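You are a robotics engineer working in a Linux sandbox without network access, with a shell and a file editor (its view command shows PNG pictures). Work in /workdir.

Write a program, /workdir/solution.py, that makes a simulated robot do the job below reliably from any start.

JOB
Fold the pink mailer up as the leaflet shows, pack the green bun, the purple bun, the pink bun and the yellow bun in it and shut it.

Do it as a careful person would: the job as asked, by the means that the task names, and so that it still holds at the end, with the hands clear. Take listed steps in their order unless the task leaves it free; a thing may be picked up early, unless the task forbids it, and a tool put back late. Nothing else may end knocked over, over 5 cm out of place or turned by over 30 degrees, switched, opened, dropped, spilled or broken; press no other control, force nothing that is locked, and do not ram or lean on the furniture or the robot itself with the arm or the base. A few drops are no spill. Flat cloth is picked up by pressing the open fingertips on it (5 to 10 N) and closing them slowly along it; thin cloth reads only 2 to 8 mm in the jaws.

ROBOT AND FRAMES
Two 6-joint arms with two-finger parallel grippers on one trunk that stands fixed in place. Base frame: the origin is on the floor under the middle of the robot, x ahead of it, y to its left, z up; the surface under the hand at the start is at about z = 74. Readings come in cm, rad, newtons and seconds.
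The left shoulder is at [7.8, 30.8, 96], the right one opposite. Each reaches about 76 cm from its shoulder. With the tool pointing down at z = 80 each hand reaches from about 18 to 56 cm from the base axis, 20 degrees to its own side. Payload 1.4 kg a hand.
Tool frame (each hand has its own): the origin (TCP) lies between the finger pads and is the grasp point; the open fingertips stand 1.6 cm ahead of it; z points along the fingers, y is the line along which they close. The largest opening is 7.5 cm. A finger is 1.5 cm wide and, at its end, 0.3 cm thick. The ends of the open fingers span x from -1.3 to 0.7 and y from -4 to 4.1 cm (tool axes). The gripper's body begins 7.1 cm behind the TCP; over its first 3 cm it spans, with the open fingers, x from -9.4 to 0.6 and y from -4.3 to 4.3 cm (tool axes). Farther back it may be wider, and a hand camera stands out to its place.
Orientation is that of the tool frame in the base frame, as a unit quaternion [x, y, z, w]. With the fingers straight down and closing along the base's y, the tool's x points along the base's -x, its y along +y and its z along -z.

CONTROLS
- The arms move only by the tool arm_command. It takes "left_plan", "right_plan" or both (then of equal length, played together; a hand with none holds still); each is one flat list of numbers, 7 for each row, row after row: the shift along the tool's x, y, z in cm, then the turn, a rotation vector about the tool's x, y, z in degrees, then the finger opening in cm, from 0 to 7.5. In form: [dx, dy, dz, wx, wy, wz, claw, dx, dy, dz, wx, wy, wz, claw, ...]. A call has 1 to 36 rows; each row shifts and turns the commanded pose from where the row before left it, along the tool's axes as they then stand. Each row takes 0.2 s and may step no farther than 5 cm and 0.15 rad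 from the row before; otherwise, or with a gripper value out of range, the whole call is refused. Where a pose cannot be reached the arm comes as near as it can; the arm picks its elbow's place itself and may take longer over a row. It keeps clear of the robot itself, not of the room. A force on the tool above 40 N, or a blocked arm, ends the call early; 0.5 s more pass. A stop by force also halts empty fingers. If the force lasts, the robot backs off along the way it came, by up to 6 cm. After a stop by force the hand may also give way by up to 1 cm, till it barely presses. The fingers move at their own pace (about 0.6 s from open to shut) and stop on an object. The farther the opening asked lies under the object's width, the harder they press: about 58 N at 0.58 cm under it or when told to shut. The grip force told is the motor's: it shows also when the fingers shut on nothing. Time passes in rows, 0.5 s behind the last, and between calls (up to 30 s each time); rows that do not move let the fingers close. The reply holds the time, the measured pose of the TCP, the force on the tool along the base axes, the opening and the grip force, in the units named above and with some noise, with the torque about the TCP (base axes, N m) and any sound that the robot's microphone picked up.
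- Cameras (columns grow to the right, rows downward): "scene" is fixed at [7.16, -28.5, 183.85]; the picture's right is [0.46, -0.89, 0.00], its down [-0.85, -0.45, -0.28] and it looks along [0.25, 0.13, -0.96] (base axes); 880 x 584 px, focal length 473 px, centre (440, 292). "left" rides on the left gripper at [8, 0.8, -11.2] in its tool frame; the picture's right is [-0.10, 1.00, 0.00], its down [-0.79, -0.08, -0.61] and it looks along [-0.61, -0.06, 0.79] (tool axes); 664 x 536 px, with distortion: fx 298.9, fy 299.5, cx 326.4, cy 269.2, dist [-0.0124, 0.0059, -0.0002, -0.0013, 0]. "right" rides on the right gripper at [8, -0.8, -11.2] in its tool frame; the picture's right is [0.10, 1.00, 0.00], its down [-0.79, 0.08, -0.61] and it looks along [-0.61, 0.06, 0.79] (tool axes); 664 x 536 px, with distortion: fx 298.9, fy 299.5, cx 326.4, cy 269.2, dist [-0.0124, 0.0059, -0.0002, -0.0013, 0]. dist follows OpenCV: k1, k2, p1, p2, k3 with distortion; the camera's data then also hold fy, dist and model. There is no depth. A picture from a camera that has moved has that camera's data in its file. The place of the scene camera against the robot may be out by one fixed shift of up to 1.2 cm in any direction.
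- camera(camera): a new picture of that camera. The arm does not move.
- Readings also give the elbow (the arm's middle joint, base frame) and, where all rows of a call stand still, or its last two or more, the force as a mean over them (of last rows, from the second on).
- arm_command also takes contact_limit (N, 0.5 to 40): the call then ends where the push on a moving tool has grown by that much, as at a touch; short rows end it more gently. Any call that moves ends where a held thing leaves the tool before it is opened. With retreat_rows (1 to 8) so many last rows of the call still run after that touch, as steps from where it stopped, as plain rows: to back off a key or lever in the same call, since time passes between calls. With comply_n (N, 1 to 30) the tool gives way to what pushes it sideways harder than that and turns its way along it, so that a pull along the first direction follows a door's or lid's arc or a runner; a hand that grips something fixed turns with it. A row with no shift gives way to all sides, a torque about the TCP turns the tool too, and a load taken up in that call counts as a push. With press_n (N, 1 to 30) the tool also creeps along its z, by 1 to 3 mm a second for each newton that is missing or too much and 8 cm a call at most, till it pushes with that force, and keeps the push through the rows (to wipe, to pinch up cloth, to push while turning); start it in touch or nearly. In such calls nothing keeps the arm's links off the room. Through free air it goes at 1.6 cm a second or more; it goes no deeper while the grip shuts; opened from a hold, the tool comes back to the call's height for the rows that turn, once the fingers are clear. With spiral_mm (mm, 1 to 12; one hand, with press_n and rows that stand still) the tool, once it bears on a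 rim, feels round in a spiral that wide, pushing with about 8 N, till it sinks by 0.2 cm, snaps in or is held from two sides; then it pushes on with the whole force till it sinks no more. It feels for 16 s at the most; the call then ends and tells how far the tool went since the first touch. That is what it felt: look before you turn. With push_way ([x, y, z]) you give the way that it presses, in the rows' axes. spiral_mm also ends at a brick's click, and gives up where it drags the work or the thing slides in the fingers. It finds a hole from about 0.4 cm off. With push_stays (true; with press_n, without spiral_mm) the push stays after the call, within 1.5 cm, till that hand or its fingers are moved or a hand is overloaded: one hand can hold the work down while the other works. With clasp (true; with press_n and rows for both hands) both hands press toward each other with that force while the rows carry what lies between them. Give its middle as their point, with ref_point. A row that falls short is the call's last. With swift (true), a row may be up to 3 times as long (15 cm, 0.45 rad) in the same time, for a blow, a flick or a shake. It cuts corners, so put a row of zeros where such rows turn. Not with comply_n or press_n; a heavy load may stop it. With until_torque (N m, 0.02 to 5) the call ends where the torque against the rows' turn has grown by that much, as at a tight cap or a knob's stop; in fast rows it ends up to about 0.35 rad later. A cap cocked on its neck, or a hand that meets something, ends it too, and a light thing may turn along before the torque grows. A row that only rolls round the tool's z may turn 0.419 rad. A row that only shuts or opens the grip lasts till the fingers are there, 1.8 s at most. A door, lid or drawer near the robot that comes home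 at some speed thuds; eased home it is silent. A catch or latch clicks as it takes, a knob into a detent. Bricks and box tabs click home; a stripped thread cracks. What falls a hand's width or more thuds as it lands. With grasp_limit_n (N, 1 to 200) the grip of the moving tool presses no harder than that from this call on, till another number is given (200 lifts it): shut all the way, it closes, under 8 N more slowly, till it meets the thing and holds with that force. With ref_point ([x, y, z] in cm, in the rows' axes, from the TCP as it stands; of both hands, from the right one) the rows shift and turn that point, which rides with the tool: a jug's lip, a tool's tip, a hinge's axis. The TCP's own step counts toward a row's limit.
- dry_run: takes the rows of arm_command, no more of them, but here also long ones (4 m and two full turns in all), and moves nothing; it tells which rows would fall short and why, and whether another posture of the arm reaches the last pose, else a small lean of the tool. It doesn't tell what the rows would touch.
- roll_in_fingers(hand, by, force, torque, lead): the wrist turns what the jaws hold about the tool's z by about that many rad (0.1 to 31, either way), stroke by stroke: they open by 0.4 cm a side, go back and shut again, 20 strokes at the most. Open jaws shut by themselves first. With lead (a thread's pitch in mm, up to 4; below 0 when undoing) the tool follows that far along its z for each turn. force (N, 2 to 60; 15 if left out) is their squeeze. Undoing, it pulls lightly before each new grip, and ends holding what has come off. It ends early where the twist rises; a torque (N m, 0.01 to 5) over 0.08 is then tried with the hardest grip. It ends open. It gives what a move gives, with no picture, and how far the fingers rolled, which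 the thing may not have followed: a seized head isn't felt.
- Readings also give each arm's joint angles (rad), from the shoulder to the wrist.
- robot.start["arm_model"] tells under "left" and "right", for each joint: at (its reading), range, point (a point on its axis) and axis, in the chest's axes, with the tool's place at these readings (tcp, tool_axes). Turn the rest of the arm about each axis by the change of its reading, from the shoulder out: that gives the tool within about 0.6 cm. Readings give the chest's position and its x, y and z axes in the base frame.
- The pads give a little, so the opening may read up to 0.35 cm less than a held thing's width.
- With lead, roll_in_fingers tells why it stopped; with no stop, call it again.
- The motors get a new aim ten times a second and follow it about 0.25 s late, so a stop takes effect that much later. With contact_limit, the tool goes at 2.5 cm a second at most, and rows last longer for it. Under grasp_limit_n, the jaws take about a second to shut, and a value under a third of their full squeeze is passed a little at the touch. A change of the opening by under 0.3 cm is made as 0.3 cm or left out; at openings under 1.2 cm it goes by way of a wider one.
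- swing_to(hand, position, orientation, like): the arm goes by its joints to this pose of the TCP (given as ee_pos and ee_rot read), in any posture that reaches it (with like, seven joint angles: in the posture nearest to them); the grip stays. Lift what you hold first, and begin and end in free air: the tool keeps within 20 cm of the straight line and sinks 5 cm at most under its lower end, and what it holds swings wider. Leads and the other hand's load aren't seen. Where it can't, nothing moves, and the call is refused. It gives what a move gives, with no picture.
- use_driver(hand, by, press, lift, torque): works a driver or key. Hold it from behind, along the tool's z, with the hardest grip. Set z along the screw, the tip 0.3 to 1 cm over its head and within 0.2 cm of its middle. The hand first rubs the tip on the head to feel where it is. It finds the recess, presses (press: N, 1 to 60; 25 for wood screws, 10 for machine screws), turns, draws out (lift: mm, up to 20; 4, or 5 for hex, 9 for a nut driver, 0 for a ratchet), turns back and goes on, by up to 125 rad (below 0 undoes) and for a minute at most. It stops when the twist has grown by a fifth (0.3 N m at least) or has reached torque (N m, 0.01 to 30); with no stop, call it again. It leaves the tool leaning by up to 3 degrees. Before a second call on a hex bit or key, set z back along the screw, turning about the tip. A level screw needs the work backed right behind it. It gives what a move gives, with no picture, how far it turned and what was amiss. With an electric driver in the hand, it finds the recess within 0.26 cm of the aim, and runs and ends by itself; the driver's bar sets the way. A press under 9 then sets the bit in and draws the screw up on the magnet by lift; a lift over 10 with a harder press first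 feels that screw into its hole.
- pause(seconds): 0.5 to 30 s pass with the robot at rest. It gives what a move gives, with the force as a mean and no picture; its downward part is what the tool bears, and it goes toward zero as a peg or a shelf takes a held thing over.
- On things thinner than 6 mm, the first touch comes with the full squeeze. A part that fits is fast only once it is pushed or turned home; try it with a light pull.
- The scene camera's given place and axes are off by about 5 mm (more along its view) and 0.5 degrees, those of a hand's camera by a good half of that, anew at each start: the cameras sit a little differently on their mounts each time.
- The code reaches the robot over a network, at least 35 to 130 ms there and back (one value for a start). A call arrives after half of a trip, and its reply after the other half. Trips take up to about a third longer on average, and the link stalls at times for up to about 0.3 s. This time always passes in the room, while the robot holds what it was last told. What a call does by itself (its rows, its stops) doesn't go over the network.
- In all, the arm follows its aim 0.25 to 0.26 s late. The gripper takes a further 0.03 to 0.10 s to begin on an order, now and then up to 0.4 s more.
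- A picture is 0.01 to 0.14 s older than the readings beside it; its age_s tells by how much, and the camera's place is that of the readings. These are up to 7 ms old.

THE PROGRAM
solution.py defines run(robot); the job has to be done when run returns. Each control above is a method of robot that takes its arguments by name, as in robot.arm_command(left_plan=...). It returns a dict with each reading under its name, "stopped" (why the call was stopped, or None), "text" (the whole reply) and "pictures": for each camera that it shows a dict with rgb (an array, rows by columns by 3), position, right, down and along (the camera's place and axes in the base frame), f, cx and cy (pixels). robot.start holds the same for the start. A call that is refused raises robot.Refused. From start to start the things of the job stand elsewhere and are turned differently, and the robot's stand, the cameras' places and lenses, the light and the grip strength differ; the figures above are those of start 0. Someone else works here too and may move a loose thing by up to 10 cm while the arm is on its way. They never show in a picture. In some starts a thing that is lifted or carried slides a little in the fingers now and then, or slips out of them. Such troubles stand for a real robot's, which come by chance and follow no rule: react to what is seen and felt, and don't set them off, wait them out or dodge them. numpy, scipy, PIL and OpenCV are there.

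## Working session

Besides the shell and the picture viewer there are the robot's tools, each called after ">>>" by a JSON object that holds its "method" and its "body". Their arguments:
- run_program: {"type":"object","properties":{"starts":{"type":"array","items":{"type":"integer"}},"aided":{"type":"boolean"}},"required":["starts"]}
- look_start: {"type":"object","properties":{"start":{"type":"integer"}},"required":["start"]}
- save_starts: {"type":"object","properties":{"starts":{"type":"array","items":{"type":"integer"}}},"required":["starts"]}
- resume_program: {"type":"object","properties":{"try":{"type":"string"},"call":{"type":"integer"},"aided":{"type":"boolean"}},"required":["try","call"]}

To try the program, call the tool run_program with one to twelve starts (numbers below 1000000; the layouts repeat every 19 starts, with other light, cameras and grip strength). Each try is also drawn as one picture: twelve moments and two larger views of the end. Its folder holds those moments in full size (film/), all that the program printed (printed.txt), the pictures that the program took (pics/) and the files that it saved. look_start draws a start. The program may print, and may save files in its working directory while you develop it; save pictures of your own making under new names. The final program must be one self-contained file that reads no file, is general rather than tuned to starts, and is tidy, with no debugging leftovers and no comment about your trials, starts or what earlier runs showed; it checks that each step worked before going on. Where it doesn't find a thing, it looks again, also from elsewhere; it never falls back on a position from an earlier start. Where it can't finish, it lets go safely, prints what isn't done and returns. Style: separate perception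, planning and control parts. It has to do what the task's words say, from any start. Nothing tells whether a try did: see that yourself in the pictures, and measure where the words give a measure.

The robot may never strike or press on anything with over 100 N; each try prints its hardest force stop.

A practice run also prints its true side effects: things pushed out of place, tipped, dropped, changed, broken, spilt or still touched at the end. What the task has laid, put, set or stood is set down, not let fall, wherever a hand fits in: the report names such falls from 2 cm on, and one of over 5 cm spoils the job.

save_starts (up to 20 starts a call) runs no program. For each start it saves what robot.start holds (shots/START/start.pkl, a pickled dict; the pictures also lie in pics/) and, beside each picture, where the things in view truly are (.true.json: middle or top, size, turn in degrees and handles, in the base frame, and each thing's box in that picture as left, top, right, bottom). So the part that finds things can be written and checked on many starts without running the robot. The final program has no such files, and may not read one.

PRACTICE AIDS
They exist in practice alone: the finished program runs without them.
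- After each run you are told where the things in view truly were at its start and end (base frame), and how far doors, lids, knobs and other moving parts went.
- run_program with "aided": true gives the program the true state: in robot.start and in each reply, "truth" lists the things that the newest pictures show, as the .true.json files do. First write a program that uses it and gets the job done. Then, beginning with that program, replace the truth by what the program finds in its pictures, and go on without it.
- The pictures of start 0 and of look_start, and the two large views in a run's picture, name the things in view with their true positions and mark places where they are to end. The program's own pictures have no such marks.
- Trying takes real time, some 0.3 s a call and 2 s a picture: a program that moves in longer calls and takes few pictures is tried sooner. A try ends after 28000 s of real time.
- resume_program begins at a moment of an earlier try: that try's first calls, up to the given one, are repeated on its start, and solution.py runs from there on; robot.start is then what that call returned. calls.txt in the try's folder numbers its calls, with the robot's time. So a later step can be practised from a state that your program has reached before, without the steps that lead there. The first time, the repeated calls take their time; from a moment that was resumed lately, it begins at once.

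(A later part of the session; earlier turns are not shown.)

```bash
cd /workdir/dev; cat src/30_vision* src/32_track* src/33_things*
```

```text
# ======================================================================== perception

class View:
    """A picture with its lens, its pose and its colours as log ratios, which shade leaves alone."""

    def __init__(self, name, picture):
        self.name = name
        self.rgb = np.asarray(picture["rgb"])[..., :3]
        self.size = self.rgb.shape[:2]
        self.f = float(picture["f"])
        self.lens = np.array([[self.f, 0, picture["cx"]], [0, picture.get("fy", self.f), picture["cy"]], [0, 0, 1.0]])
        self.dist = np.array(picture.get("dist", np.zeros(5)), float)
        u, _, v = np.linalg.svd(np.stack([picture["right"], picture["down"], picture["along"]], 1))
        self.told = shift(*picture["position"])
        self.told[:3, :3] = u @ v
        self.pose = self.told
        logs = np.log(cv2.GaussianBlur(self.rgb.astype(np.float32), (0, 0), 0.8) + 6)
        self.red, self.blue, self.light = logs[..., 0] - logs[..., 1], logs[..., 2] - logs[..., 1], logs.mean(2)
        self.read = self.card = self.pink = self.wood = self.dull = self.paper = self.votes = None

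    def rays(self, pixels):
        flat = cv2.undistortPoints(np.asarray(pixels, float).reshape(-1, 1, 2), self.lens, self.dist)[:, 0]
        return np.c_[flat, np.ones(len(flat))]

    def project(self, points, pose=None):
        """Pixels and depths of points given in the base frame."""
        local = apply(inverse(self.pose if pose is None else pose), points)
        depth = np.maximum(local[..., 2], 1e-3)
        x, y = np.clip(local[..., 0] / depth, -3, 3), np.clip(local[..., 1] / depth, -3, 3)
        k1, k2, p1, p2, k3 = self.dist
        r2 = x * x + y * y
        gain = 1 + r2 * (k1 + r2 * (k2 + r2 * k3))
        x, y = x * gain + 2 * p1 * x * y + p2 * (r2 + 2 * x * x), y * gain + p1 * (r2 + 2 * y * y) + 2 * p2 * x * y
        return np.stack([self.lens[0, 0] * x + self.lens[0, 2], self.lens[1, 1] * y + self.lens[1, 2]], -1), local[..., 2]

    def holds(self, pixels, border=4):
        return ((pixels > border) & (pixels < np.array(self.size[::-1]) - 1 - border)).all(-1)

    def card_colour(self):
        """The card's colour in this picture, or None if there is next to none of it."""
        pink = (self.red > 0.16) & (self.red < 0.6) & (self.blue > -0.19) & (self.light > np.log(70))
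        if pink.sum() < 1500:
            return None
        return [float(np.median(layer[pink])) for layer in (self.red, self.blue, self.light)]

    def classify(self, card):
        """Mark card, table top and the dull grey of the robot, given the card's colour."""
        self.card = card
        red, blue, light = self.red - card[0], self.blue - card[1], self.light - card[2]
        pink = np.exp(-(np.maximum(np.maximum(-red, red - 0.15), 0) / 0.13) ** 4 - (blue / 0.17) ** 4)
        self.pink = (pink * np.clip((light + 1.2) / 0.3, 0, 1)).astype(np.float32)
        self.wood = ((blue < -0.22) & (red > -0.25)).astype(np.float32)
        self.dull = ((red < -0.15) & (blue > -0.22) & (light < -0.45)).astype(np.float32)
        self.paper = ((red < -0.17) & (blue > -0.22) & (light > -0.1)).astype(np.float32)
        self.votes = cv2.resize(self.pink - self.wood, None, fx=0.25, fy=0.25, interpolation=cv2.INTER_AREA)

    def card_mask(self):
        colour = self.card_colour()
        if colour is None:
            return np.zeros(self.size, np.uint8)
        mask = (np.hypot(self.red - colour[0], self.blue - colour[1]) < 0.14) & (self.light > colour[2] - 0.75)
        return cv2.morphologyEx(mask.astype(np.uint8), cv2.MORPH_OPEN, np.ones((3, 3)))


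def sample(layer, pixels):
    return map_coordinates(layer, [pixels[..., 1], pixels[..., 0]], order=1, mode="nearest")


def meet_level(camera, rays, height):
    """Where rays of a camera meet a level plane, and their depths."""
    way = rays @ camera[:3, :3].T
    depth = (height - camera[2, 3]) / np.minimum(way[:, 2], -0.05)
    return camera[:3, 3] + way * depth[:, None], depth


def card_border(view):
    """Points on the border of the card's pink face, but for where the grey hand hides it."""
    colour, mask = view.card_colour(), view.card_mask()
    _, labels, stats, _ = cv2.connectedComponentsWithStats(mask)
    mask = np.isin(labels, 1 + np.flatnonzero(stats[1:, cv2.CC_STAT_AREA] > 1000)).astype(np.uint8)
    rims = [c[:, 0] for c in cv2.findContours(mask, cv2.RETR_LIST, cv2.CHAIN_APPROX_NONE)[0] if len(c) > 12]
    if not rims:
        return np.zeros((0, 2))
    points = np.vstack(rims).astype(float)
    points = points[view.holds(points)]
    down, across = np.gradient(cv2.GaussianBlur(mask.astype(np.float32), (0, 0), 1.5))
    outward = -np.c_[sample(across, points), sample(down, points)]
    outward /= np.linalg.norm(outward, axis=1)[:, None] + 1e-9
    steps = np.arange(-3, 3.01, 0.25)
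    bright = cv2.GaussianBlur(view.rgb[..., 0].astype(np.float32) + view.rgb[..., 2], (0, 0), 0.7)
    profile = sample(bright, points[:, None] + steps[:, None] * outward[:, None])
    fall = np.maximum(profile[:, :-2] - profile[:, 2:], 0) ** 3 + 1e-6
    points = points + outward * ((fall * steps[1:-1]).sum(1) / fall.sum(1))[:, None]
    beyond = points + 5 * outward
    grey = (sample(view.red, beyond) < colour[0] - 0.15) & (sample(view.light, beyond) < colour[2] - 0.45)
    return points[~grey & (profile[:, 2] > 1.15 * profile[:, -3])]


def search_blank(views):
    """Rough place of the flat blank from one or more pictures, or None."""
    cell = 0.5
    xs, ys = np.arange(-15, 100, cell), np.arange(-85, 85, cell)
    ground = np.stack(np.meshgrid(xs, ys, [TABLE + CARD], indexing="ij"), -1)[:, :, 0]
    votes = np.zeros(ground.shape[:2], np.float32)
    for view in views:
        colour = view.card_colour()
        if colour is not None:
            wood = (view.blue < colour[1] - 0.2) & (view.red > 0.08)
            pixels, depth = view.project(ground)
            votes += sample(view.card_mask().astype(np.float32) - wood, pixels) * (view.holds(pixels) & (depth > 1))
    reach = np.arange(-32, 32.01, cell)
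    patch = np.stack(np.meshgrid(reach, reach, [0], indexing="ij"), -1)[:, :, 0]
    best = (0.0, None)
    for yaw in range(-90, 91, 2):
        distance = BLANK.distance(apply(turn("z", -yaw), patch))
        stencil = ((distance < 0) * 1.0 - ((distance > 0) & (distance < 3))).astype(np.float32)
        score = cv2.matchTemplate(np.clip(votes, -1, 1), stencil, cv2.TM_CCORR) / np.abs(stencil).sum()
        i, j = np.unravel_index(score.argmax(), score.shape)
        if score[i, j] > best[0]:
            best = (float(score[i, j]), on_table(xs[i] + 32, ys[j] + 32, yaw))
    return best[1]


def fit_camera_to_blank(view, blank, rough):
    """The camera pose that puts the card's border on the flat blank's outline.

    Returns the pose, its covariance and the share of the border that fits.
    """
    border = card_border(view)
    if len(border) < 150:
        return view.pose, None, 0.0
    rays = view.rays(border[::max(1, len(border) // 700)])
    first = inverse(blank) @ view.pose

    def miss(camera):
        points, depth = meet_level(camera, rays, CARD)
        return BLANK.distance(points) * view.f / depth

    def refine(camera):
        x = np.zeros(6)
        for scale, stiffness in ((8, 4), (3, 1.5), (1.2, 0.3), (0.6, 0.1)):
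            fit = least_squares(lambda y: np.r_[miss(camera @ twist(y)), y * stiffness], x, loss="cauchy",
                                f_scale=scale, ftol=1e-4, max_nfev=25)
            x = fit.x
        camera = camera @ twist(x)
        return float(np.mean(np.abs(miss(camera)) < 1.0)), camera, fit.jac

    guesses = [first]
    if rough:
        steps = np.arange(-8, 8.1, 2)
        tried = [first @ twist((0, 0, 0, a, b, c)) for a in steps for b in steps for c in steps[1:-1:2]]
        tried.sort(key=lambda camera: np.minimum(np.abs(miss(camera)), 12).mean())
        guesses += tried[:4]
    share, camera, slope = max((refine(g) for g in guesses), key=lambda found: found[0])
    return blank @ camera, 4.0 * np.linalg.inv(slope.T @ slope + 1e-6 * np.eye(6)), share


FINGERTIPS = np.array([(0.66, -3.86, TIP), (0.66, 3.86, TIP)])


def find_fingertips(views, mount):
    """Image-plane places of the ends of both open fingers, seen against the card or the table."""
    coloured = np.max([cv2.GaussianBlur(v.rgb[..., 0].astype(np.float32), (0, 0), 0.6) / np.exp(v.card_colour()[2])
                       for v in views], axis=0)
    found = []
    for u, v in np.round(views[0].project(FINGERTIPS, mount)[0]).astype(int):
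        patch = cv2.resize(coloured[v - 25:v + 30, u - 30:u + 30], None, fx=4, fy=4, interpolation=cv2.INTER_LINEAR)
        dark = patch < np.percentile(patch, 3) + 0.5 * (np.percentile(patch, 60) - np.percentile(patch, 3))
        _, labels, stats, _ = cv2.connectedComponentsWithStats(dark.astype(np.uint8))
        rows, columns = np.nonzero(labels == 1 + stats[1:, cv2.CC_STAT_AREA].argmax())
        if rows.min() < 8 or rows.max() < patch.shape[0] - 2:
            return None
        end = rows < rows.min() + 12
        found.append((u - 30 + (columns[end].mean() - 1.5) / 4, v - 25 + (rows.min() - 2) / 4))
    return views[0].rays(found)[:, :2]


def _rims():
    """Points on the rims of all panels: panel, point, outward way, the panel beyond it or -1 at a cut edge."""
    names, rows = list(SHAPES), []
    for index, polygon in enumerate(SHAPES.values()):
        turning = np.sign(cv2.contourArea(polygon.astype(np.float32), oriented=True))
        for point, way in zip(*along_rim(polygon, 0.6)):
            out = turning * np.array([way[1], -way[0]])
            beyond = [i for i, name in enumerate(names) if i != index and
                      cv2.pointPolygonTest(SHAPES[name].astype(np.float32), tuple(point + 0.14 * out), False) > 0]
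            rows.append((index, *point, *out, beyond[0] if beyond else -1))
    rows = np.array(rows)
    return rows[:, 0].astype(int), rows[:, 1:3], rows[:, 3:5], rows[:, 5].astype(int)


RIM_PANEL, RIM_POINT, RIM_OUT, RIM_BEYOND = _rims()


class Outline:
    """The edges of the modelled mailer that a camera should see, and how they look in its picture."""

    def __init__(self, view, mailer, only=SHAPES):
        self.view = view
        frames, eye = mailer.frames(), view.pose[:3, 3]
        eyes = np.einsum("kji,kj->ki", frames[:, :3, :3], eye - frames[:, :3, 3])
        above = eyes[:, 2] > CARD / 2
        cut = RIM_BEYOND < 0
        toward = eyes[RIM_PANEL] - np.c_[RIM_POINT, np.full(len(cut), CARD / 2)]
        side_shows = cut & (np.einsum("ij,ij->i", toward[:, :2], RIM_OUT) > 0.3 * np.linalg.norm(toward, axis=1))
        tucked = [name for name in mailer.locked() if name.endswith("ear")]
        wanted = np.isin(RIM_PANEL, [list(SHAPES).index(name) for name in only if name not in tucked])
        near = np.flatnonzero(wanted & (cut | (above[RIM_PANEL] != above[RIM_BEYOND])))
        far = np.flatnonzero(wanted & side_shows)
        rim, is_far = np.r_[near, far], np.r_[np.zeros(len(near), bool), np.ones(len(far), bool)]
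        self.panel = RIM_PANEL[rim]
        up = np.where(above[self.panel] != is_far, 1.0, -1.0)
        self.flat = np.c_[RIM_POINT[rim], CARD / 2 * (1 + up)]
        out = np.c_[RIM_OUT[rim], np.zeros(len(rim))]
        points = self.points(frames)
        self.pixels, depth = view.project(points)
        way = view.project(self.points(frames, np.cross(out, (0, 0, 0.05))))[0] - self.pixels
        self.length = np.minimum(np.linalg.norm(way, axis=1) / 0.05 * depth / view.f, 1.0)
        self.normal = way[:, ::-1] * (1, -1) / (np.linalg.norm(way, axis=1)[:, None] + 1e-9)
        darker = np.where(side_shows[rim, None], np.outer(-up, (0, 0, 1)), out)
        darker = view.project(self.points(frames, 0.05 * darker))[0] - self.pixels
        self.normal *= np.sign(np.einsum("ij,ij->i", darker, self.normal))[:, None]
        self.scale = view.f / np.maximum(depth, 1)
        others = np.arange(len(frames))[:, None] != self.panel
        hidden = others & (mailer.crossings(eye, points) > 0.35)
        on_card = others & (mailer.crossings(eye, points + 0.15 * up[:, None] * frames[self.panel, :3, 2]) > -np.inf)
        keep = view.holds(self.pixels, 6) & (depth > 4) & (self.length > 0.25) & ~hidden.any(0) & (~is_far | on_card.any(0))
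        for name in ("panel", "flat", "pixels", "normal", "length", "scale"):
            setattr(self, name, getattr(self, name)[keep])

    def points(self, frames, offset=0.0):
        return np.einsum("nij,nj->ni", frames[self.panel, :3, :3], self.flat + offset) + frames[self.panel, :3, 3]

    def strengths(self, reach):
        """Offsets along each edge's normal (pixels), and how much each looks like the card's border."""
        steps = np.arange(-reach - 3, reach + 8.1, 1.0)
        pixels = self.pixels[:, None] + steps[:, None] * self.normal[:, None]
        light, pink, dull = (sample(layer, pixels) for layer in (self.view.light, self.view.pink, self.view.dull))

        def at(layer, offset):
            return layer[:, 3 + offset:layer.shape[1] - 8 + offset]

        fall = at(light, -1) - at(light, 1)
        change = np.maximum(fall, -0.5 * fall) + 0.12 * (at(pink, -1) - at(pink, 1))
        change = np.where(self.view.holds(at(pixels, 0), 2), change, 0)
        padded = np.pad(change, ((0, 0), (1, 1)), mode="edge")
        peak = (change >= padded[:, :-2]) & (change >= padded[:, 2:])
        bend = np.minimum(padded[:, :-2] - 2 * change + padded[:, 2:], -1e-6)
        offsets = at(steps[None], 0) + np.clip(0.5 * (padded[:, :-2] - padded[:, 2:]) / bend, -0.5, 0.5)
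        robot = np.minimum(at(dull, 4), at(dull, 8))
        return offsets, peak * np.clip((change - 0.04) / 0.16, 0, 1) * at(pink, -3) * (1 - robot)

    def covered(self):
        """Edge points before which there is neither card nor table."""
        inside = self.pixels - 3 * self.normal
        return sample(self.view.pink, inside) + sample(self.view.wood, inside) < 0.3

    def faint(self):
        """How far each edge point has card on both of its sides, where it shows only by shade."""
        return sample(self.view.pink, self.pixels - 4 * self.normal) * sample(self.view.pink, self.pixels + 5 * self.normal)

    def support(self, slack=0.12):
        """How well the picture bears out each edge point, from 0 to 1."""
        spread = np.hypot(0.9, slack * self.scale)[:, None]
        offsets, strength = self.strengths(int(2.5 * spread.max(initial=1)) + 1)
        return (strength * np.exp(-0.5 * (offsets / spread) ** 2)).max(1, initial=0)


def silhouette_score(views, mailer, centre):
    """Card less table inside the mailer's silhouette, in square cm at this centre."""
    score = 0.0
    corners = [apply(mailer.frame(name), np.c_[polygon, np.full(len(polygon), CARD / 2)]) for name, polygon in SHAPES.items()]
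    for view in views:
        pixels, depth = view.project(np.vstack(corners))
        mask = np.zeros(view.votes.shape, np.uint8)
        for polygon in np.split(np.round((pixels - 1.5) * 4).astype(np.int32), np.cumsum([len(c) for c in corners[:-1]])):
            cv2.fillPoly(mask, [polygon], 1, shift=4)
        score += float((view.votes * mask).sum()) * (4 * np.linalg.norm(view.pose[:3, 3] - centre) / view.f) ** 2
    return score


def search_mailer(views, mailer):
    """The place on the table, within a hand's width or two, at which the silhouette fits best."""
    centre = mailer.pose[:3, 3]
    for step in (6, 4, 3, 2, 1.2, 0.7, 0.4):
        tried = [mailer.moved(mailer.pose @ shift(step * i, step * j, 0) @ turn("z", 2.5 * step * k))
                 for i in (0, -1, 1) for j in (0, -1, 1) for k in (0, -1, 1)]
        mailer = max(tried, key=lambda m: silhouette_score(views, m, centre))
    return mailer


def scan_of(name, low, high, step=3.0):
    """The angles to try for one crease."""
    return [{name: float(angle)} for angle in np.arange(low, high + 0.1, step)]


def scan_of_lid(mailer):
    """The states of the back wall and of a lid that may have been bent backward."""
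    if mailer.locked():
        return scan_of("lid", -36, 0, 6)
    return [{"back": float(back), "lid": float(lid)} for back in range(0, 105, 4) for lid in (0, -12, -24, -36) if back + lid >= 0]


def scan_of_end(side):
    """The states in which an end may rest after it has been rolled over more or less."""
    rolls = ((0, 0), (20, 5), (45, 10), (50, 35), (45, 60), (36, 73))
    states = [(outer, *roll) for outer in range(30, 70, 6) for roll in rolls] + [(89, 90, 90)]
    return [dict(zip((side + " outer", side + " top", side + " inner"), state)) for state in states]


def best_of_scan(views, mailer, scan):
    """The mailer in that state of the scan which the pictures bear out best; in doubt, near the expected one."""
    carried = [name for name in SHAPES if set(scan[0]) & set(lineage(name))]

    def score(state):
        outlines = [Outline(view, state, carried) for view in views]
        edges = sum(((o.support(0.18) - 0.3 + 0.15 * o.faint()) * o.length)[~o.covered()].sum() for o in outlines)
        expected = all(abs(state.angles[name] - mailer.angles[name]) < 12 for name in scan[0])
        return edges + 0.35 * silhouette_score(views, state, mailer.pose[:3, 3]) + 1.2 * expected

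    return max(map(mailer.folded, scan), key=score)


class Fit:
    """The mailer's model pulled onto the edges in some pictures.

    Unknowns: the mailer's place on the table, its creases, and a small error of each camera's pose.
    """
    CAMERA_SPREAD = np.array([0.12, 0.12, 0.12, 0.3, 0.3, 0.3])

    def __init__(self, views, mailer, spreads, place_spread=(0.7, 0.7, 2.0), reaches=(0.9, 0.6, 0.35, 0.2, 0.12, 0.1)):
        self.views, self.first, self.names = views, mailer, list(spreads)
        self.told = [view.pose for view in views]
        spread = np.concatenate([place_spread, list(spreads.values())] + [self.CAMERA_SPREAD] * len(views))
        x = np.zeros(len(spread))
        for reach in reaches:
            slope, miss = self._linearise(x, spread, reach)
            normal = slope.T @ slope + np.eye(len(x))
            x = x + spread * np.linalg.solve(normal, slope.T @ miss - x / spread)
        self.mailer, cameras = self._model(x)
        support, panels = [], []
        for view, camera, told in zip(views, cameras, self.told):
            view.pose = camera
            outline = Outline(view, self.mailer)
            support.append(outline.support()[~outline.covered()])
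            panels.append(outline.panel[~outline.covered()])
            view.pose = told
        self.cameras, self.support, self.panels = cameras, np.concatenate(support), np.concatenate(panels)

    def share(self, names=SHAPES):
        """The share of these panels' visible edges that was found, and the length of those edges (cm)."""
        chosen = self.support[np.isin(self.panels, [list(SHAPES).index(n) for n in names])]
        return (float(chosen.mean()) if len(chosen) else 0.0), 0.6 * len(chosen)

    def _model(self, x):
        angles = {name: self.first.angles[name] + change for name, change in zip(self.names, x[3:])}
        mailer = self.first.folded(angles).moved(self.first.pose @ shift(x[0], x[1], 0) @ turn("z", x[2]))
        return mailer, [told @ twist(e) for told, e in zip(self.told, x[3 + len(self.names):].reshape(-1, 6))]

    def _linearise(self, x, spread, reach):
        mailer, cameras = self._model(x)
        nudged = [self._model(x + 0.01 * spread * e) for e in np.eye(len(x))]
        nudged = [(m.frames(), c) for m, c in nudged]
        slopes, misses = [], []
        for i, view in enumerate(self.views):
            view.pose = cameras[i]
            outline = Outline(view, mailer)
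            view.pose = self.told[i]
            width = np.hypot(1.0, reach * outline.scale)[:, None]
            offsets, strength = outline.strengths(int(min(2.5 * width.max(initial=1), 45)) + 1)
            weights = strength * np.exp(-0.5 * (offsets / width) ** 2)
            total = weights.sum(1) + 1e-9
            miss = (weights * offsets).sum(1) / total
            scatter = (weights * (offsets - miss[:, None]) ** 2).sum(1) / total
            trust = np.sqrt(outline.length * total / (total + 0.3) / (1 + (0.08 * outline.scale) ** 2 + 2 * scatter)) / 1.5
            moved = np.array([view.project(outline.points(frames), c[i])[0] - outline.pixels for frames, c in nudged])
            slopes.append(np.einsum("knj,nj->nk", moved, outline.normal) / 0.01 * trust[:, None])
            misses.append(miss * trust)
        return np.vstack(slopes), np.concatenate(misses)


LEAFLET_WIDTH, LEAFLET_HEIGHT, LEAFLET_LEAN = 42.0, 30.6, 29.5


def leaflet_points(flat):
    """Points (across, up) of the leaning leaflet, from the middle of its foot."""
    return apply(turn("y", LEAFLET_LEAN), np.c_[np.zeros(len(flat)), flat])


def find_leaflet(views):
    """Where the middle of the leaflet's foot stands: its white margin is to be brighter than what is round it."""
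    corners = np.array([(-1, 0), (1, 0), (1, 2), (-1, 2)]) * (LEAFLET_WIDTH / 2, LEAFLET_HEIGHT / 2)
    rim, ways = along_rim(corners, 2.5)
    out = ways[:, ::-1] * (1, -1)
    best, steps = np.array([66.0, 0.0, 0.0]), [np.arange(-n, n + 1) for n in (9, 17, 4)]
    for size in (2.0, 0.8, 0.3):
        grid = best + np.stack(np.meshgrid(*steps), -1).reshape(-1, 3) * (size, size, 2.5 * size)
        poses = np.array([on_table(*g) for g in grid])
        score = np.zeros(len(grid))
        for view in views:
            paper = cv2.morphologyEx(view.paper, cv2.MORPH_CLOSE, np.ones((7, 7)))
            seen = []
            for sign in (-1, 1):
                points = np.einsum("kij,nj->kni", poses[:, :3, :3], leaflet_points(rim + sign * size * out))
                pixels, depth = view.project(points + poses[:, None, :3, 3])
                seen.append((sample(paper, pixels), sample(view.wood, pixels), view.holds(pixels) & (depth > 5)))
            (inner, bare, known), (outer, table, known_too) = seen
            score += ((inner * (1 - outer) * (1 + table) - bare) * known * known_too).sum(1)
        best, steps = grid[score.argmax()], [np.arange(-3, 4)] * 3
    return on_table(*best), float(score.max())


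def leaflet_dots(pose):
    """Points all over the leaflet and its prop."""
    across = np.linspace(-LEAFLET_WIDTH / 2, LEAFLET_WIDTH / 2, 25)
    face = leaflet_points(np.array([(y, h) for y in across for h in np.linspace(0.3, LEAFLET_HEIGHT, 18)]))
    ends = [(x, y, z) for y in across[[0, -1]] for x in np.arange(2, 17, 2) for z in np.arange(0.3, 1.7 * x, 2) if z < 18]
    return apply(pose, np.vstack([face, ends]))


def find_table(views):
    """The least x at which the table top is seen, and how far it is seen to reach on each hand's side."""
    xs, ys = np.arange(6, 60, 0.5), np.arange(-64, 64, 0.5)
    ground = np.stack(np.meshgrid(xs, ys, [TABLE], indexing="ij"), -1)[:, :, 0]
    seen = np.zeros(ground.shape[:2], bool)
    for view in views:
        pixels, depth = view.project(ground)
        seen |= (sample(view.wood, pixels) > 0.5) & view.holds(pixels) & (depth > 5)
    wide = ys[seen.sum(0) > 20]
    return float(xs[np.argmax(seen.sum(1) > 25)]), {"left": wide.max(initial=50), "right": -wide.min(initial=-50)}
```

```bash
cd /workdir/dev; cat src/34_buns* src/35_room*
```

```text
BUN_COLOURS = {"green": (-0.40, -0.45), "purple": (-0.20, 0.16), "pink": (-0.01, 0.0), "yellow": (-0.15, -0.38)}
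BARE_COVER = np.array([-0.29, -0.02])
FOOT, COVER = block((-2.4, 2.4), (-2.4, 2.4), (0, 0.55)), block((-2.2, 2.2), (-2.2, 2.2), (0.55, BUN_HEIGHT))
SWIRL = block(*[np.linspace(-0.7, 0.7, 4)] * 2, (1.9, 2.2, 2.5))
BALL = np.array([unit(way) for way in block(*[(-1, 0, 1)] * 3) if way.any()])
TRAY_MOUTH = block((-4.9, 4.9), (-11.9, 11.9), [WALL + CARD])


def hull_mask(size, pixels):
    return cv2.fillConvexPoly(np.zeros(size, np.uint8), cv2.convexHull(np.round(pixels * 16).astype(np.int32)), 1, shift=4)


def table_top(bare):
    """The hull of the large bare patches in a picture."""
    _, labels, stats, _ = cv2.connectedComponentsWithStats(cv2.morphologyEx(bare.astype(np.uint8), cv2.MORPH_OPEN, np.ones((9, 9))))
    pixels = np.argwhere(np.isin(labels, 1 + np.flatnonzero(stats[1:, cv2.CC_STAT_AREA] > 2000)))
    return hull_mask(bare.shape, pixels[:, ::-1]) if len(pixels) else 0


class BunFinder:
    """Finds buns in a picture, on the table and in the tray: each is a coloured swirl under a clear cover on a gold foot."""

    def __init__(self, view, mailer, known, balls):
        """`known` buns and the `balls` that cover the arms are left out of account."""
        self.view, self.mailer, self.known = view, mailer, known
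        self.red, self.blue = view.red - view.card[0], view.blue - view.card[1]
        wood = view.wood > 0
        table = [np.median(layer[wood][::7]) for layer in (self.red, self.blue)] if wood.sum() > 2000 else (-0.07, -0.33)
        odd = np.clip((np.hypot((self.red - table[0]) / 0.07, (self.blue - table[1]) / 0.11) - 0.6) / 0.8, 0, 1)
        tray = self.mask([apply(mailer.pose, TRAY_MOUTH)] * bool(mailer.locked()))
        odd = np.where(tray, np.clip(np.maximum(-self.red / 0.06, (-self.blue - 0.2) / 0.15), 0, 1), odd)
        around = cv2.blur(view.light * (1 - odd), (71, 71)) / (cv2.blur(1 - odd, (71, 71)) + 1e-4)
        lit = (view.light > around - 0.3) & ((view.light < around + 0.6) | (self.blue < -0.3) | tray)
        free = ~self.mask([bun.dots() for bun in known] + [centre + radius * BALL for centre, radius in balls])
        self.gold = lit * free * np.clip((np.where(tray, -0.25, table[1] - 0.08) - self.blue) / 0.15, 0, 1) * (self.red > -0.25)
        self.bare, self.pack = (1 - odd) * free, np.maximum(odd * lit * free * table_top(odd < 0.3), self.gold)
        card = view.pink * ~tray * free
        self.votes = np.dstack([self.pack * (1 - card) - self.bare - 0.5 * card, 3 * self.gold - self.pack - self.bare])

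    def mask(self, bodies):
        """The pixels that these convex bodies cover."""
        covered = np.zeros(self.view.size, np.uint8)
        for pixels, depth in map(self.view.project, bodies):
            covered |= hull_mask(self.view.size, pixels) if depth.min() > 2 else 0
        return covered > 0

    def spots(self):
        """Places that may hold a bun: small things with some gold amid bare table."""
        cell = 0.4
        xs, ys = np.arange(10, 88, cell), np.arange(-72, 72, cell)
        pixels, depth = self.view.project(np.stack(np.meshgrid(xs, ys, [TABLE + 2.1], indexing="ij"), -1)[:, :, 0])
        seen = self.view.holds(pixels) & (depth > 8) & (depth < self.view.f / 2.5)
        radii = np.hypot(*np.meshgrid(*[np.arange(-15, 16) * cell] * 2))

        def mean(layer, inner, outer):
            ring = ((radii >= inner) & (radii <= outer)).astype(np.float32)
            return cv2.filter2D((sample(layer, pixels) * seen).astype(np.float32), -1, ring / ring.sum())

        score = mean(self.pack, 0, 2.6) * np.minimum(mean(self.bare, 4.2, 6.0) + 0.2, 1) * np.minimum(0.5 + 20 * mean(self.gold, 1.5, 4.5), 1)
        for _ in range(10):
            i, j = np.unravel_index(score.argmax(), score.shape)
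            if score[i, j] > 0.3:
                yield on_table(xs[i], ys[j], 0)
            score[max(i - 10, 0):i + 11, max(j - 10, 0):j + 11] = 0

    def stencils(self, bun, to_patch, size):
        """How the votes for the pack's silhouette and for its gold foot are to be weighed."""
        frame = bun.frame()
        foot, cover = (hull_mask(size, to_patch(self.view.project(apply(frame, part))[0])) for part in (FOOT, COVER))
        inside = foot | cover
        deep, clear = (cv2.distanceTransform(mask, cv2.DIST_L2, 3) for mask in (inside, 1 - inside))
        shape = inside * np.clip(1.5 - deep / 8, 0.15, 1) - (1 - inside) * np.clip(1.5 - clear / 8, 0, 1)
        gold = foot & (1 - cover) if apply(inverse(frame), self.view.pose[:3, 3])[2] > 0.55 else foot
        return [(layer / np.abs(shape).sum()).astype(np.float32) for layer in (shape, gold)]

    def slide(self, tried, reach):
        """The best of these postures at one place, slid by up to `reach` to where it fits, and how well its silhouette does."""
        view, centre = self.view, apply(tried[0].pose, (0, 0, 2.2))
        middle, depth = view.project(centre)
        if depth < 6 or not view.holds(middle):
            return tried[0], 0.0
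        dot, slack, half = depth / view.f / 0.1, int(reach / 0.1), 56
        patch = cv2.warpAffine(self.votes.astype(np.float32), np.c_[np.eye(2) * dot, half + slack - middle * dot], (2 * (half + slack) + 1,) * 2)
        found = []
        for bun in tried:
            stencils = self.stencils(bun, lambda pixels: (pixels - middle) * dot + half, (2 * half + 1,) * 2)
            shape, gold = (cv2.matchTemplate(layer, stencil, cv2.TM_CCORR) for layer, stencil in zip(cv2.split(patch), stencils))
            _, best, _, at = cv2.minMaxLoc(shape + gold)
            found.append((best - (bun.toppled != tried[0].toppled) * 0.1 * dot ** 0.5, bun, at, float(shape[at[::-1]])))
        _, bun, at, score = max(found, key=lambda fit: fit[0])
        point = meet_level(view.pose, view.rays(middle + (np.array(at) - slack) / dot), centre[2])[0][0]
        return bun.moved(shift(*point - centre)), score

    def fit(self, guess, reach, postures=(0, 90, 180)):
        """The bun near the guess that fits best, and how well it does, from 0 to 1."""
        tried = [Bun(guess.pose @ turn("z", yaw), toppled) for toppled in sorted(postures, key=lambda t: t != guess.toppled)
                 for yaw in np.arange(-45, 315 if toppled == 90 else 45, 9.0)]
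        bun, score = self.slide(tried, reach)
        return self.slide([Bun(bun.pose @ turn("z", yaw), bun.toppled) for yaw in range(-8, 9, 2)], 0.6) if score > 0.1 else (bun, score)

    def colours_of(self, bun):
        """The colours that this bun may have: any if it is toppled so that its swirl doesn't show. In shade the swirl is paler."""
        pixels = self.view.project(apply(bun.frame(), SWIRL))[0]
        hue = np.array([np.median(sample(layer, pixels)) for layer in (self.red, self.blue)])
        misses = {colour: min(np.linalg.norm((hue - own - pale * (BARE_COVER - own)) * (1.4, 1)) + 0.08 * pale for pale in (0, 0.3, 0.6))
                  for colour, own in BUN_COLOURS.items()}
        return [colour for colour, miss in misses.items() if miss <= min(0.26, *misses.values())] or list(BUN_COLOURS) * bool(bun.toppled)

    def find(self, colours, tray):
        """Those buns of these colours that are seen in the tray, or else on the table, and further things that might be buns."""
        spots = [self.mailer.pose @ shift(0, y, CARD) for y in (-7.5, -2.5, 2.5, 7.5)] if tray else self.spots()
        found, doubtful = {}, []
        for bun, score in sorted((self.fit(Bun(pose), 3.0) for pose in spots), key=lambda fit: -fit[1]):
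            if score > 0.3: note("    seen", self.view.name, pose3(bun.pose), bun.toppled, self.colours_of(bun), score)  # DEV
            if score > 0.4 and self.mailer.holds(bun) == tray and bun.apart_from([*found.values(), *doubtful, *self.known]):
                own = set(self.colours_of(bun)) & set(colours) - set(found)
                if len(own) == 1 and (tray or score > 0.5):
                    found[own.pop()] = bun
                else:
                    doubtful.append(bun)
        return found, doubtful


# ======================================================================== planning: what is in the way

class Solid:
    """A union of convex parts, each given by its corners."""

    def __init__(self, parts):
        planes = [np.unique(ConvexHull(p).equations.round(5), axis=0) for p in parts]
        self.starts = np.cumsum([0] + [len(p) for p in planes[:-1]])
        self.planes = np.vstack(planes)
        self.corners = np.vstack(parts)

    def distance(self, points):
        """Distance of each point, below 0 inside (a little too small beyond the edges)."""
        heights = self.planes[:, :3] @ points.T + self.planes[:, 3:]
        return np.maximum.reduceat(heights, self.starts, axis=0).min(0)


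# One finger in the tool's frame with its pad at y = 0, as slices (z, least x, thickness).
SLICES = np.array([(TIP, -1.3, 0.3), (-1.3, -3.6, 0.95), (-3.0, -6.0, 1.7), (-4.2, -9.2, 2.6), (-6.6, -9.9, 2.6)])
FINGER = Solid([np.vstack([block((x, 0.65), (0, thick), [z]) for z, x, thick in pair]) for pair in zip(SLICES, SLICES[1:])])
PALM = Solid([block((-9.4, 0.6), (-4.3, 4.3), (-7.1, -9.0)), block((-7.6, -1.2), (-3.2, 3.2), (-9.0, -20.0)),
              block((-9.5, -7.6), (-2, 2), (-9.0, -10.5)), block((-1.2, 8.0), (-1.2, 1.2), (-11.6, -12.6)),
              apply(shift(8.45, 0, -12) @ turn("y", -38), block((-1.2, 1.2), (-2.0, 2.0), (-1.2, 1.2)))])
SHOULDER = np.array([(5.8 * cosd(a), 5.8 * sind(a), z) for a in range(0, 360, 45) for z in (-10, 6)])
PLATE = Solid([block((-12, 16.2), (-43.5, 43.5), (79, 86.3)), block((2, 8), (-3, 3), (86, 190))] + [apply(arm_foot(h), SHOULDER) for h in HANDS])
PAD = 0.17


def hand_corners(width):
    finger = FINGER.corners + (0, width / 2 + PAD, 0)
    return np.vstack([PALM.corners, finger, finger * (1, -1, 1)])


def finger_backs(width):
    """Points on the outer faces of both fingers."""
    slices = np.linspace(SLICES[:-1], SLICES[1:], 10).reshape(-1, 3)
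    return np.vstack([block((x, 0.65), np.array([-1, 1]) * (width / 2 + PAD + thick), [z]) for z, x, thick in slices])


def arm_balls(frames):
    """Centres and radii of balls that cover the arm behind the hand."""
    chains = [(1, (0, 0, 0), (0, 0, 26.4), 4.8, 5), (2, (-6, 0, 0), (-6, 0, 24.5), 4.2, 7), (3, (-2, 0, 7.4), (-8, 0, 7.4), 4.0, 3)]
    centres = np.vstack([apply(frames[i], np.linspace(a, b, n)) for i, a, b, _, n in chains])
    return centres, np.concatenate([[radius] * n for *_, radius, n in chains])


def hand_balls(pose, width):
    """Rough cover of the hand, for keeping the two hands apart."""
    y = width / 2 + 1
    balls = np.array([(-0.5, s * (y - 0.6), 0.3, 1.6) for s in (1, -1)] + [(-2, s * y, -2.5, 2.8) for s in (1, -1)]
                     + [(x, s * max(y, 2), -6, 3.3) for s in (1, -1) for x in (-1.7, -7.3)]
                     + [(-4.4, 0, z, 4.0) for z in (-10, -13.5, -17)] + [(3, 0, -11.8, 2.0), (8.2, 0, -11.8, 2.6)])
    return apply(pose, balls[:, :3]), balls[:, 3]


def gap_to_points(pose, width, points, fingers=True):
    """Least distance from the hand to any of the points; card between the pads doesn't count."""
    local = apply(inverse(pose), points)
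    local = local[(np.abs(local - (0, 0, -9)) < (13, 10, 14)).all(1)]
    if not len(local):
        return 3.0
    gap = PALM.distance(local).min()
    local[:, 1] = np.abs(local[:, 1]) - width / 2 - PAD
    local = local[(local[:, 1] > (0.25 if width < 1 else -3)) | (local[:, 2] < -6.6)]
    return min(gap, FINGER.distance(local).min()) if fingers and len(local) else gap


def gap_to_balls(centres, radii, points, sizes=0.0):
    square = (centres ** 2).sum(1)[:, None] + (points ** 2).sum(1) - 2 * centres @ points.T
    if np.isscalar(sizes):
        return float((np.sqrt(np.maximum(square.min(1), 0)) - radii).min()) - sizes
    return float((np.sqrt(np.maximum(square, 0)) - radii[:, None] - sizes).min())


def whole_arm_balls(frames, width):
    return tuple(np.concatenate(pair) for pair in zip(arm_balls(frames), hand_balls(frames[-1], width)))


def joint_margin(q):
    return -90.0 if q is None else float(np.degrees(np.minimum(q - JOINT_LOW, JOINT_HIGH - q).min()))


class Room:
    """What one arm has to keep clear of: the table, the robot's own stand and other arm, and things given as points."""

    def __init__(self, cal, points, other_arm=None, load=0.0):
        self.cal, self.points, self.other_arm, self.load = cal, points, other_arm, load
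        self.ceiling = np.inf

    def gaps(self, q, width):
        frames = self.cal.frames(q)
        pose = frames[-1]
        centres, radii = whole_arm_balls(frames, width)
        corners, as_read = hand_corners(width), arm_frames(self.cal.hand, q)
        gaps = {"table": min(apply(pose, corners)[:, 2].min(), (centres[:15, 2] - radii[:15]).min()) - TABLE,
                "stand": min(PLATE.distance(apply(as_read[-1], corners)).min() - 1.0,
                             (PLATE.distance(whole_arm_balls(as_read, width)[0][5:]) - radii[5:]).min()),
                "hand": gap_to_points(pose, width, self.points),
                "arm": gap_to_balls(centres[:15], radii[:15], self.points)}
        if self.load:
            gaps["load"] = min(gap_to_balls(pose[None, :3, 3], self.load, self.points), pose[2, 3] - 0.85 * self.load - TABLE,
                               self.ceiling - pose[2, 3])
        if self.other_arm is not None:
            gaps["other arm"] = gap_to_balls(centres, radii, *self.other_arm) - 1.0
        return gaps

    def gap(self, q, width):
        return min(self.gaps(q, width).values())

    def _free(self, a, b, width, ends, safe):
        """The postures and their gaps along a straight joint-space line, or None if it isn't free."""
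        span = float(np.abs(b - a) @ (45, 45, 35, 25, 20, 12)) + 1e-9
        way, s = [], 0.0
        while True:
            q = a + (b - a) * s
            gap = self.gap(q, width)
            need = min([safe] + [g - 0.2 + 4 * np.linalg.norm(q - end) for end, g in ends])
            if gap < need:
                return None
            way.append((q, gap))
            if s == 1.0:
                return way
            s = min(1.0, s + float(np.clip(1.5 * gap, 1.0, 4.0)) / span)

    def _detours(self, q):
        pose = self.cal.frames(q)[-1]
        inward = np.r_[0.4 * ((30, 32 * SIDE[self.cal.hand]) - pose[:2, 3]), 14]
        tried = [shift(0, 0, up) @ pose @ shift(0, 0, -back) for up, back in ((5, 0), (11, 0), (20, 0), (0, 2), (0, 5), (0, 10), (3, 3), (8, 8))]
        tried += [shift(*inward) @ pose, shift(-7, 0, 8) @ pose, shift(0, 8 * SIDE[self.cal.hand], 7) @ pose]
        return [self.cal.joints_for(p) for p in tried]

    def _level_detours(self, begin, end):
        a, b = (self.cal.frames(q)[-1] for q in (begin, end))
        asides = ((0, 0), (7, 0), (-7, 0), (0, 7), (0, -7), (14, 0), (-12, 0))
        return [self.cal.joints_for(shift(x, y, 0) @ blend(a, b, s)) for x, y in asides for s in np.arange(0.1, 1, 0.2)]

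    def route(self, begin, end, width):
        """Postures, each with its gap, along a free way between two postures; None if none is found. A load is kept low."""
        level = max(self.cal.frames(q)[-1][2, 3] for q in (begin, end))
        for rise, safe in itertools.product((3.5, 9, np.inf) if self.load else [np.inf], (2.5, 1.4, 0.6)):
            self.ceiling = level + rise
            way = self._route(begin, end, width, safe)
            if way is not None:
                return way
        return None

    def _route(self, begin, end, width, safe):
        ends = [(q, self.gap(q, width)) for q in (begin, end)]
        direct = self._free(begin, end, width, ends, safe)
        if direct is not None:
            return direct
        hand, random = self.cal.hand, np.random.default_rng(0)
        nodes = self._detours(begin) + self._detours(end) + self._detours((begin + end) / 2)
        nodes += [self.cal.joints_for(place((x, y * SIDE[hand], 104), aim((0.4, 0, -1), (-1, 0, 0)))) for x, y in ((30, 42), (34, 22))]
        nodes += self._level_detours(begin, end) if self.load else []
        edges = {}
        for _ in range(4):
            nodes = [q for q in nodes if joint_margin(q) > 1 and self.gap(q, width) > 0.4 * safe]
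            points = np.array([begin, end] + nodes)
            lengths = np.linalg.norm(points[:, None] - points, axis=2) + 0.05
            while True:
                for (i, j), way in edges.items():
                    lengths[i, j] *= way is not None
                before = dijkstra(lengths, indices=0, return_predecessors=True)[1]
                path = [1]
                while path[-1] > 0:
                    path.append(before[path[-1]])
                if path[-1] < 0:
                    break
                steps = list(zip(path[:0:-1], path[-2::-1]))
                for i, j in sorted(steps, key=lambda step: step[1] != 1):
                    if (i, j) not in edges:
                        edges[i, j] = self._free(points[i], points[j], width, ends, safe)
                    if edges[i, j] is None:
                        break
                else:
                    return [stop for step in steps for stop in edges[step]]
            nodes += [q + random.normal(0, 0.3, 6) for q in (begin, end, (begin + end) / 2) for _ in range(8)]
        return None
```

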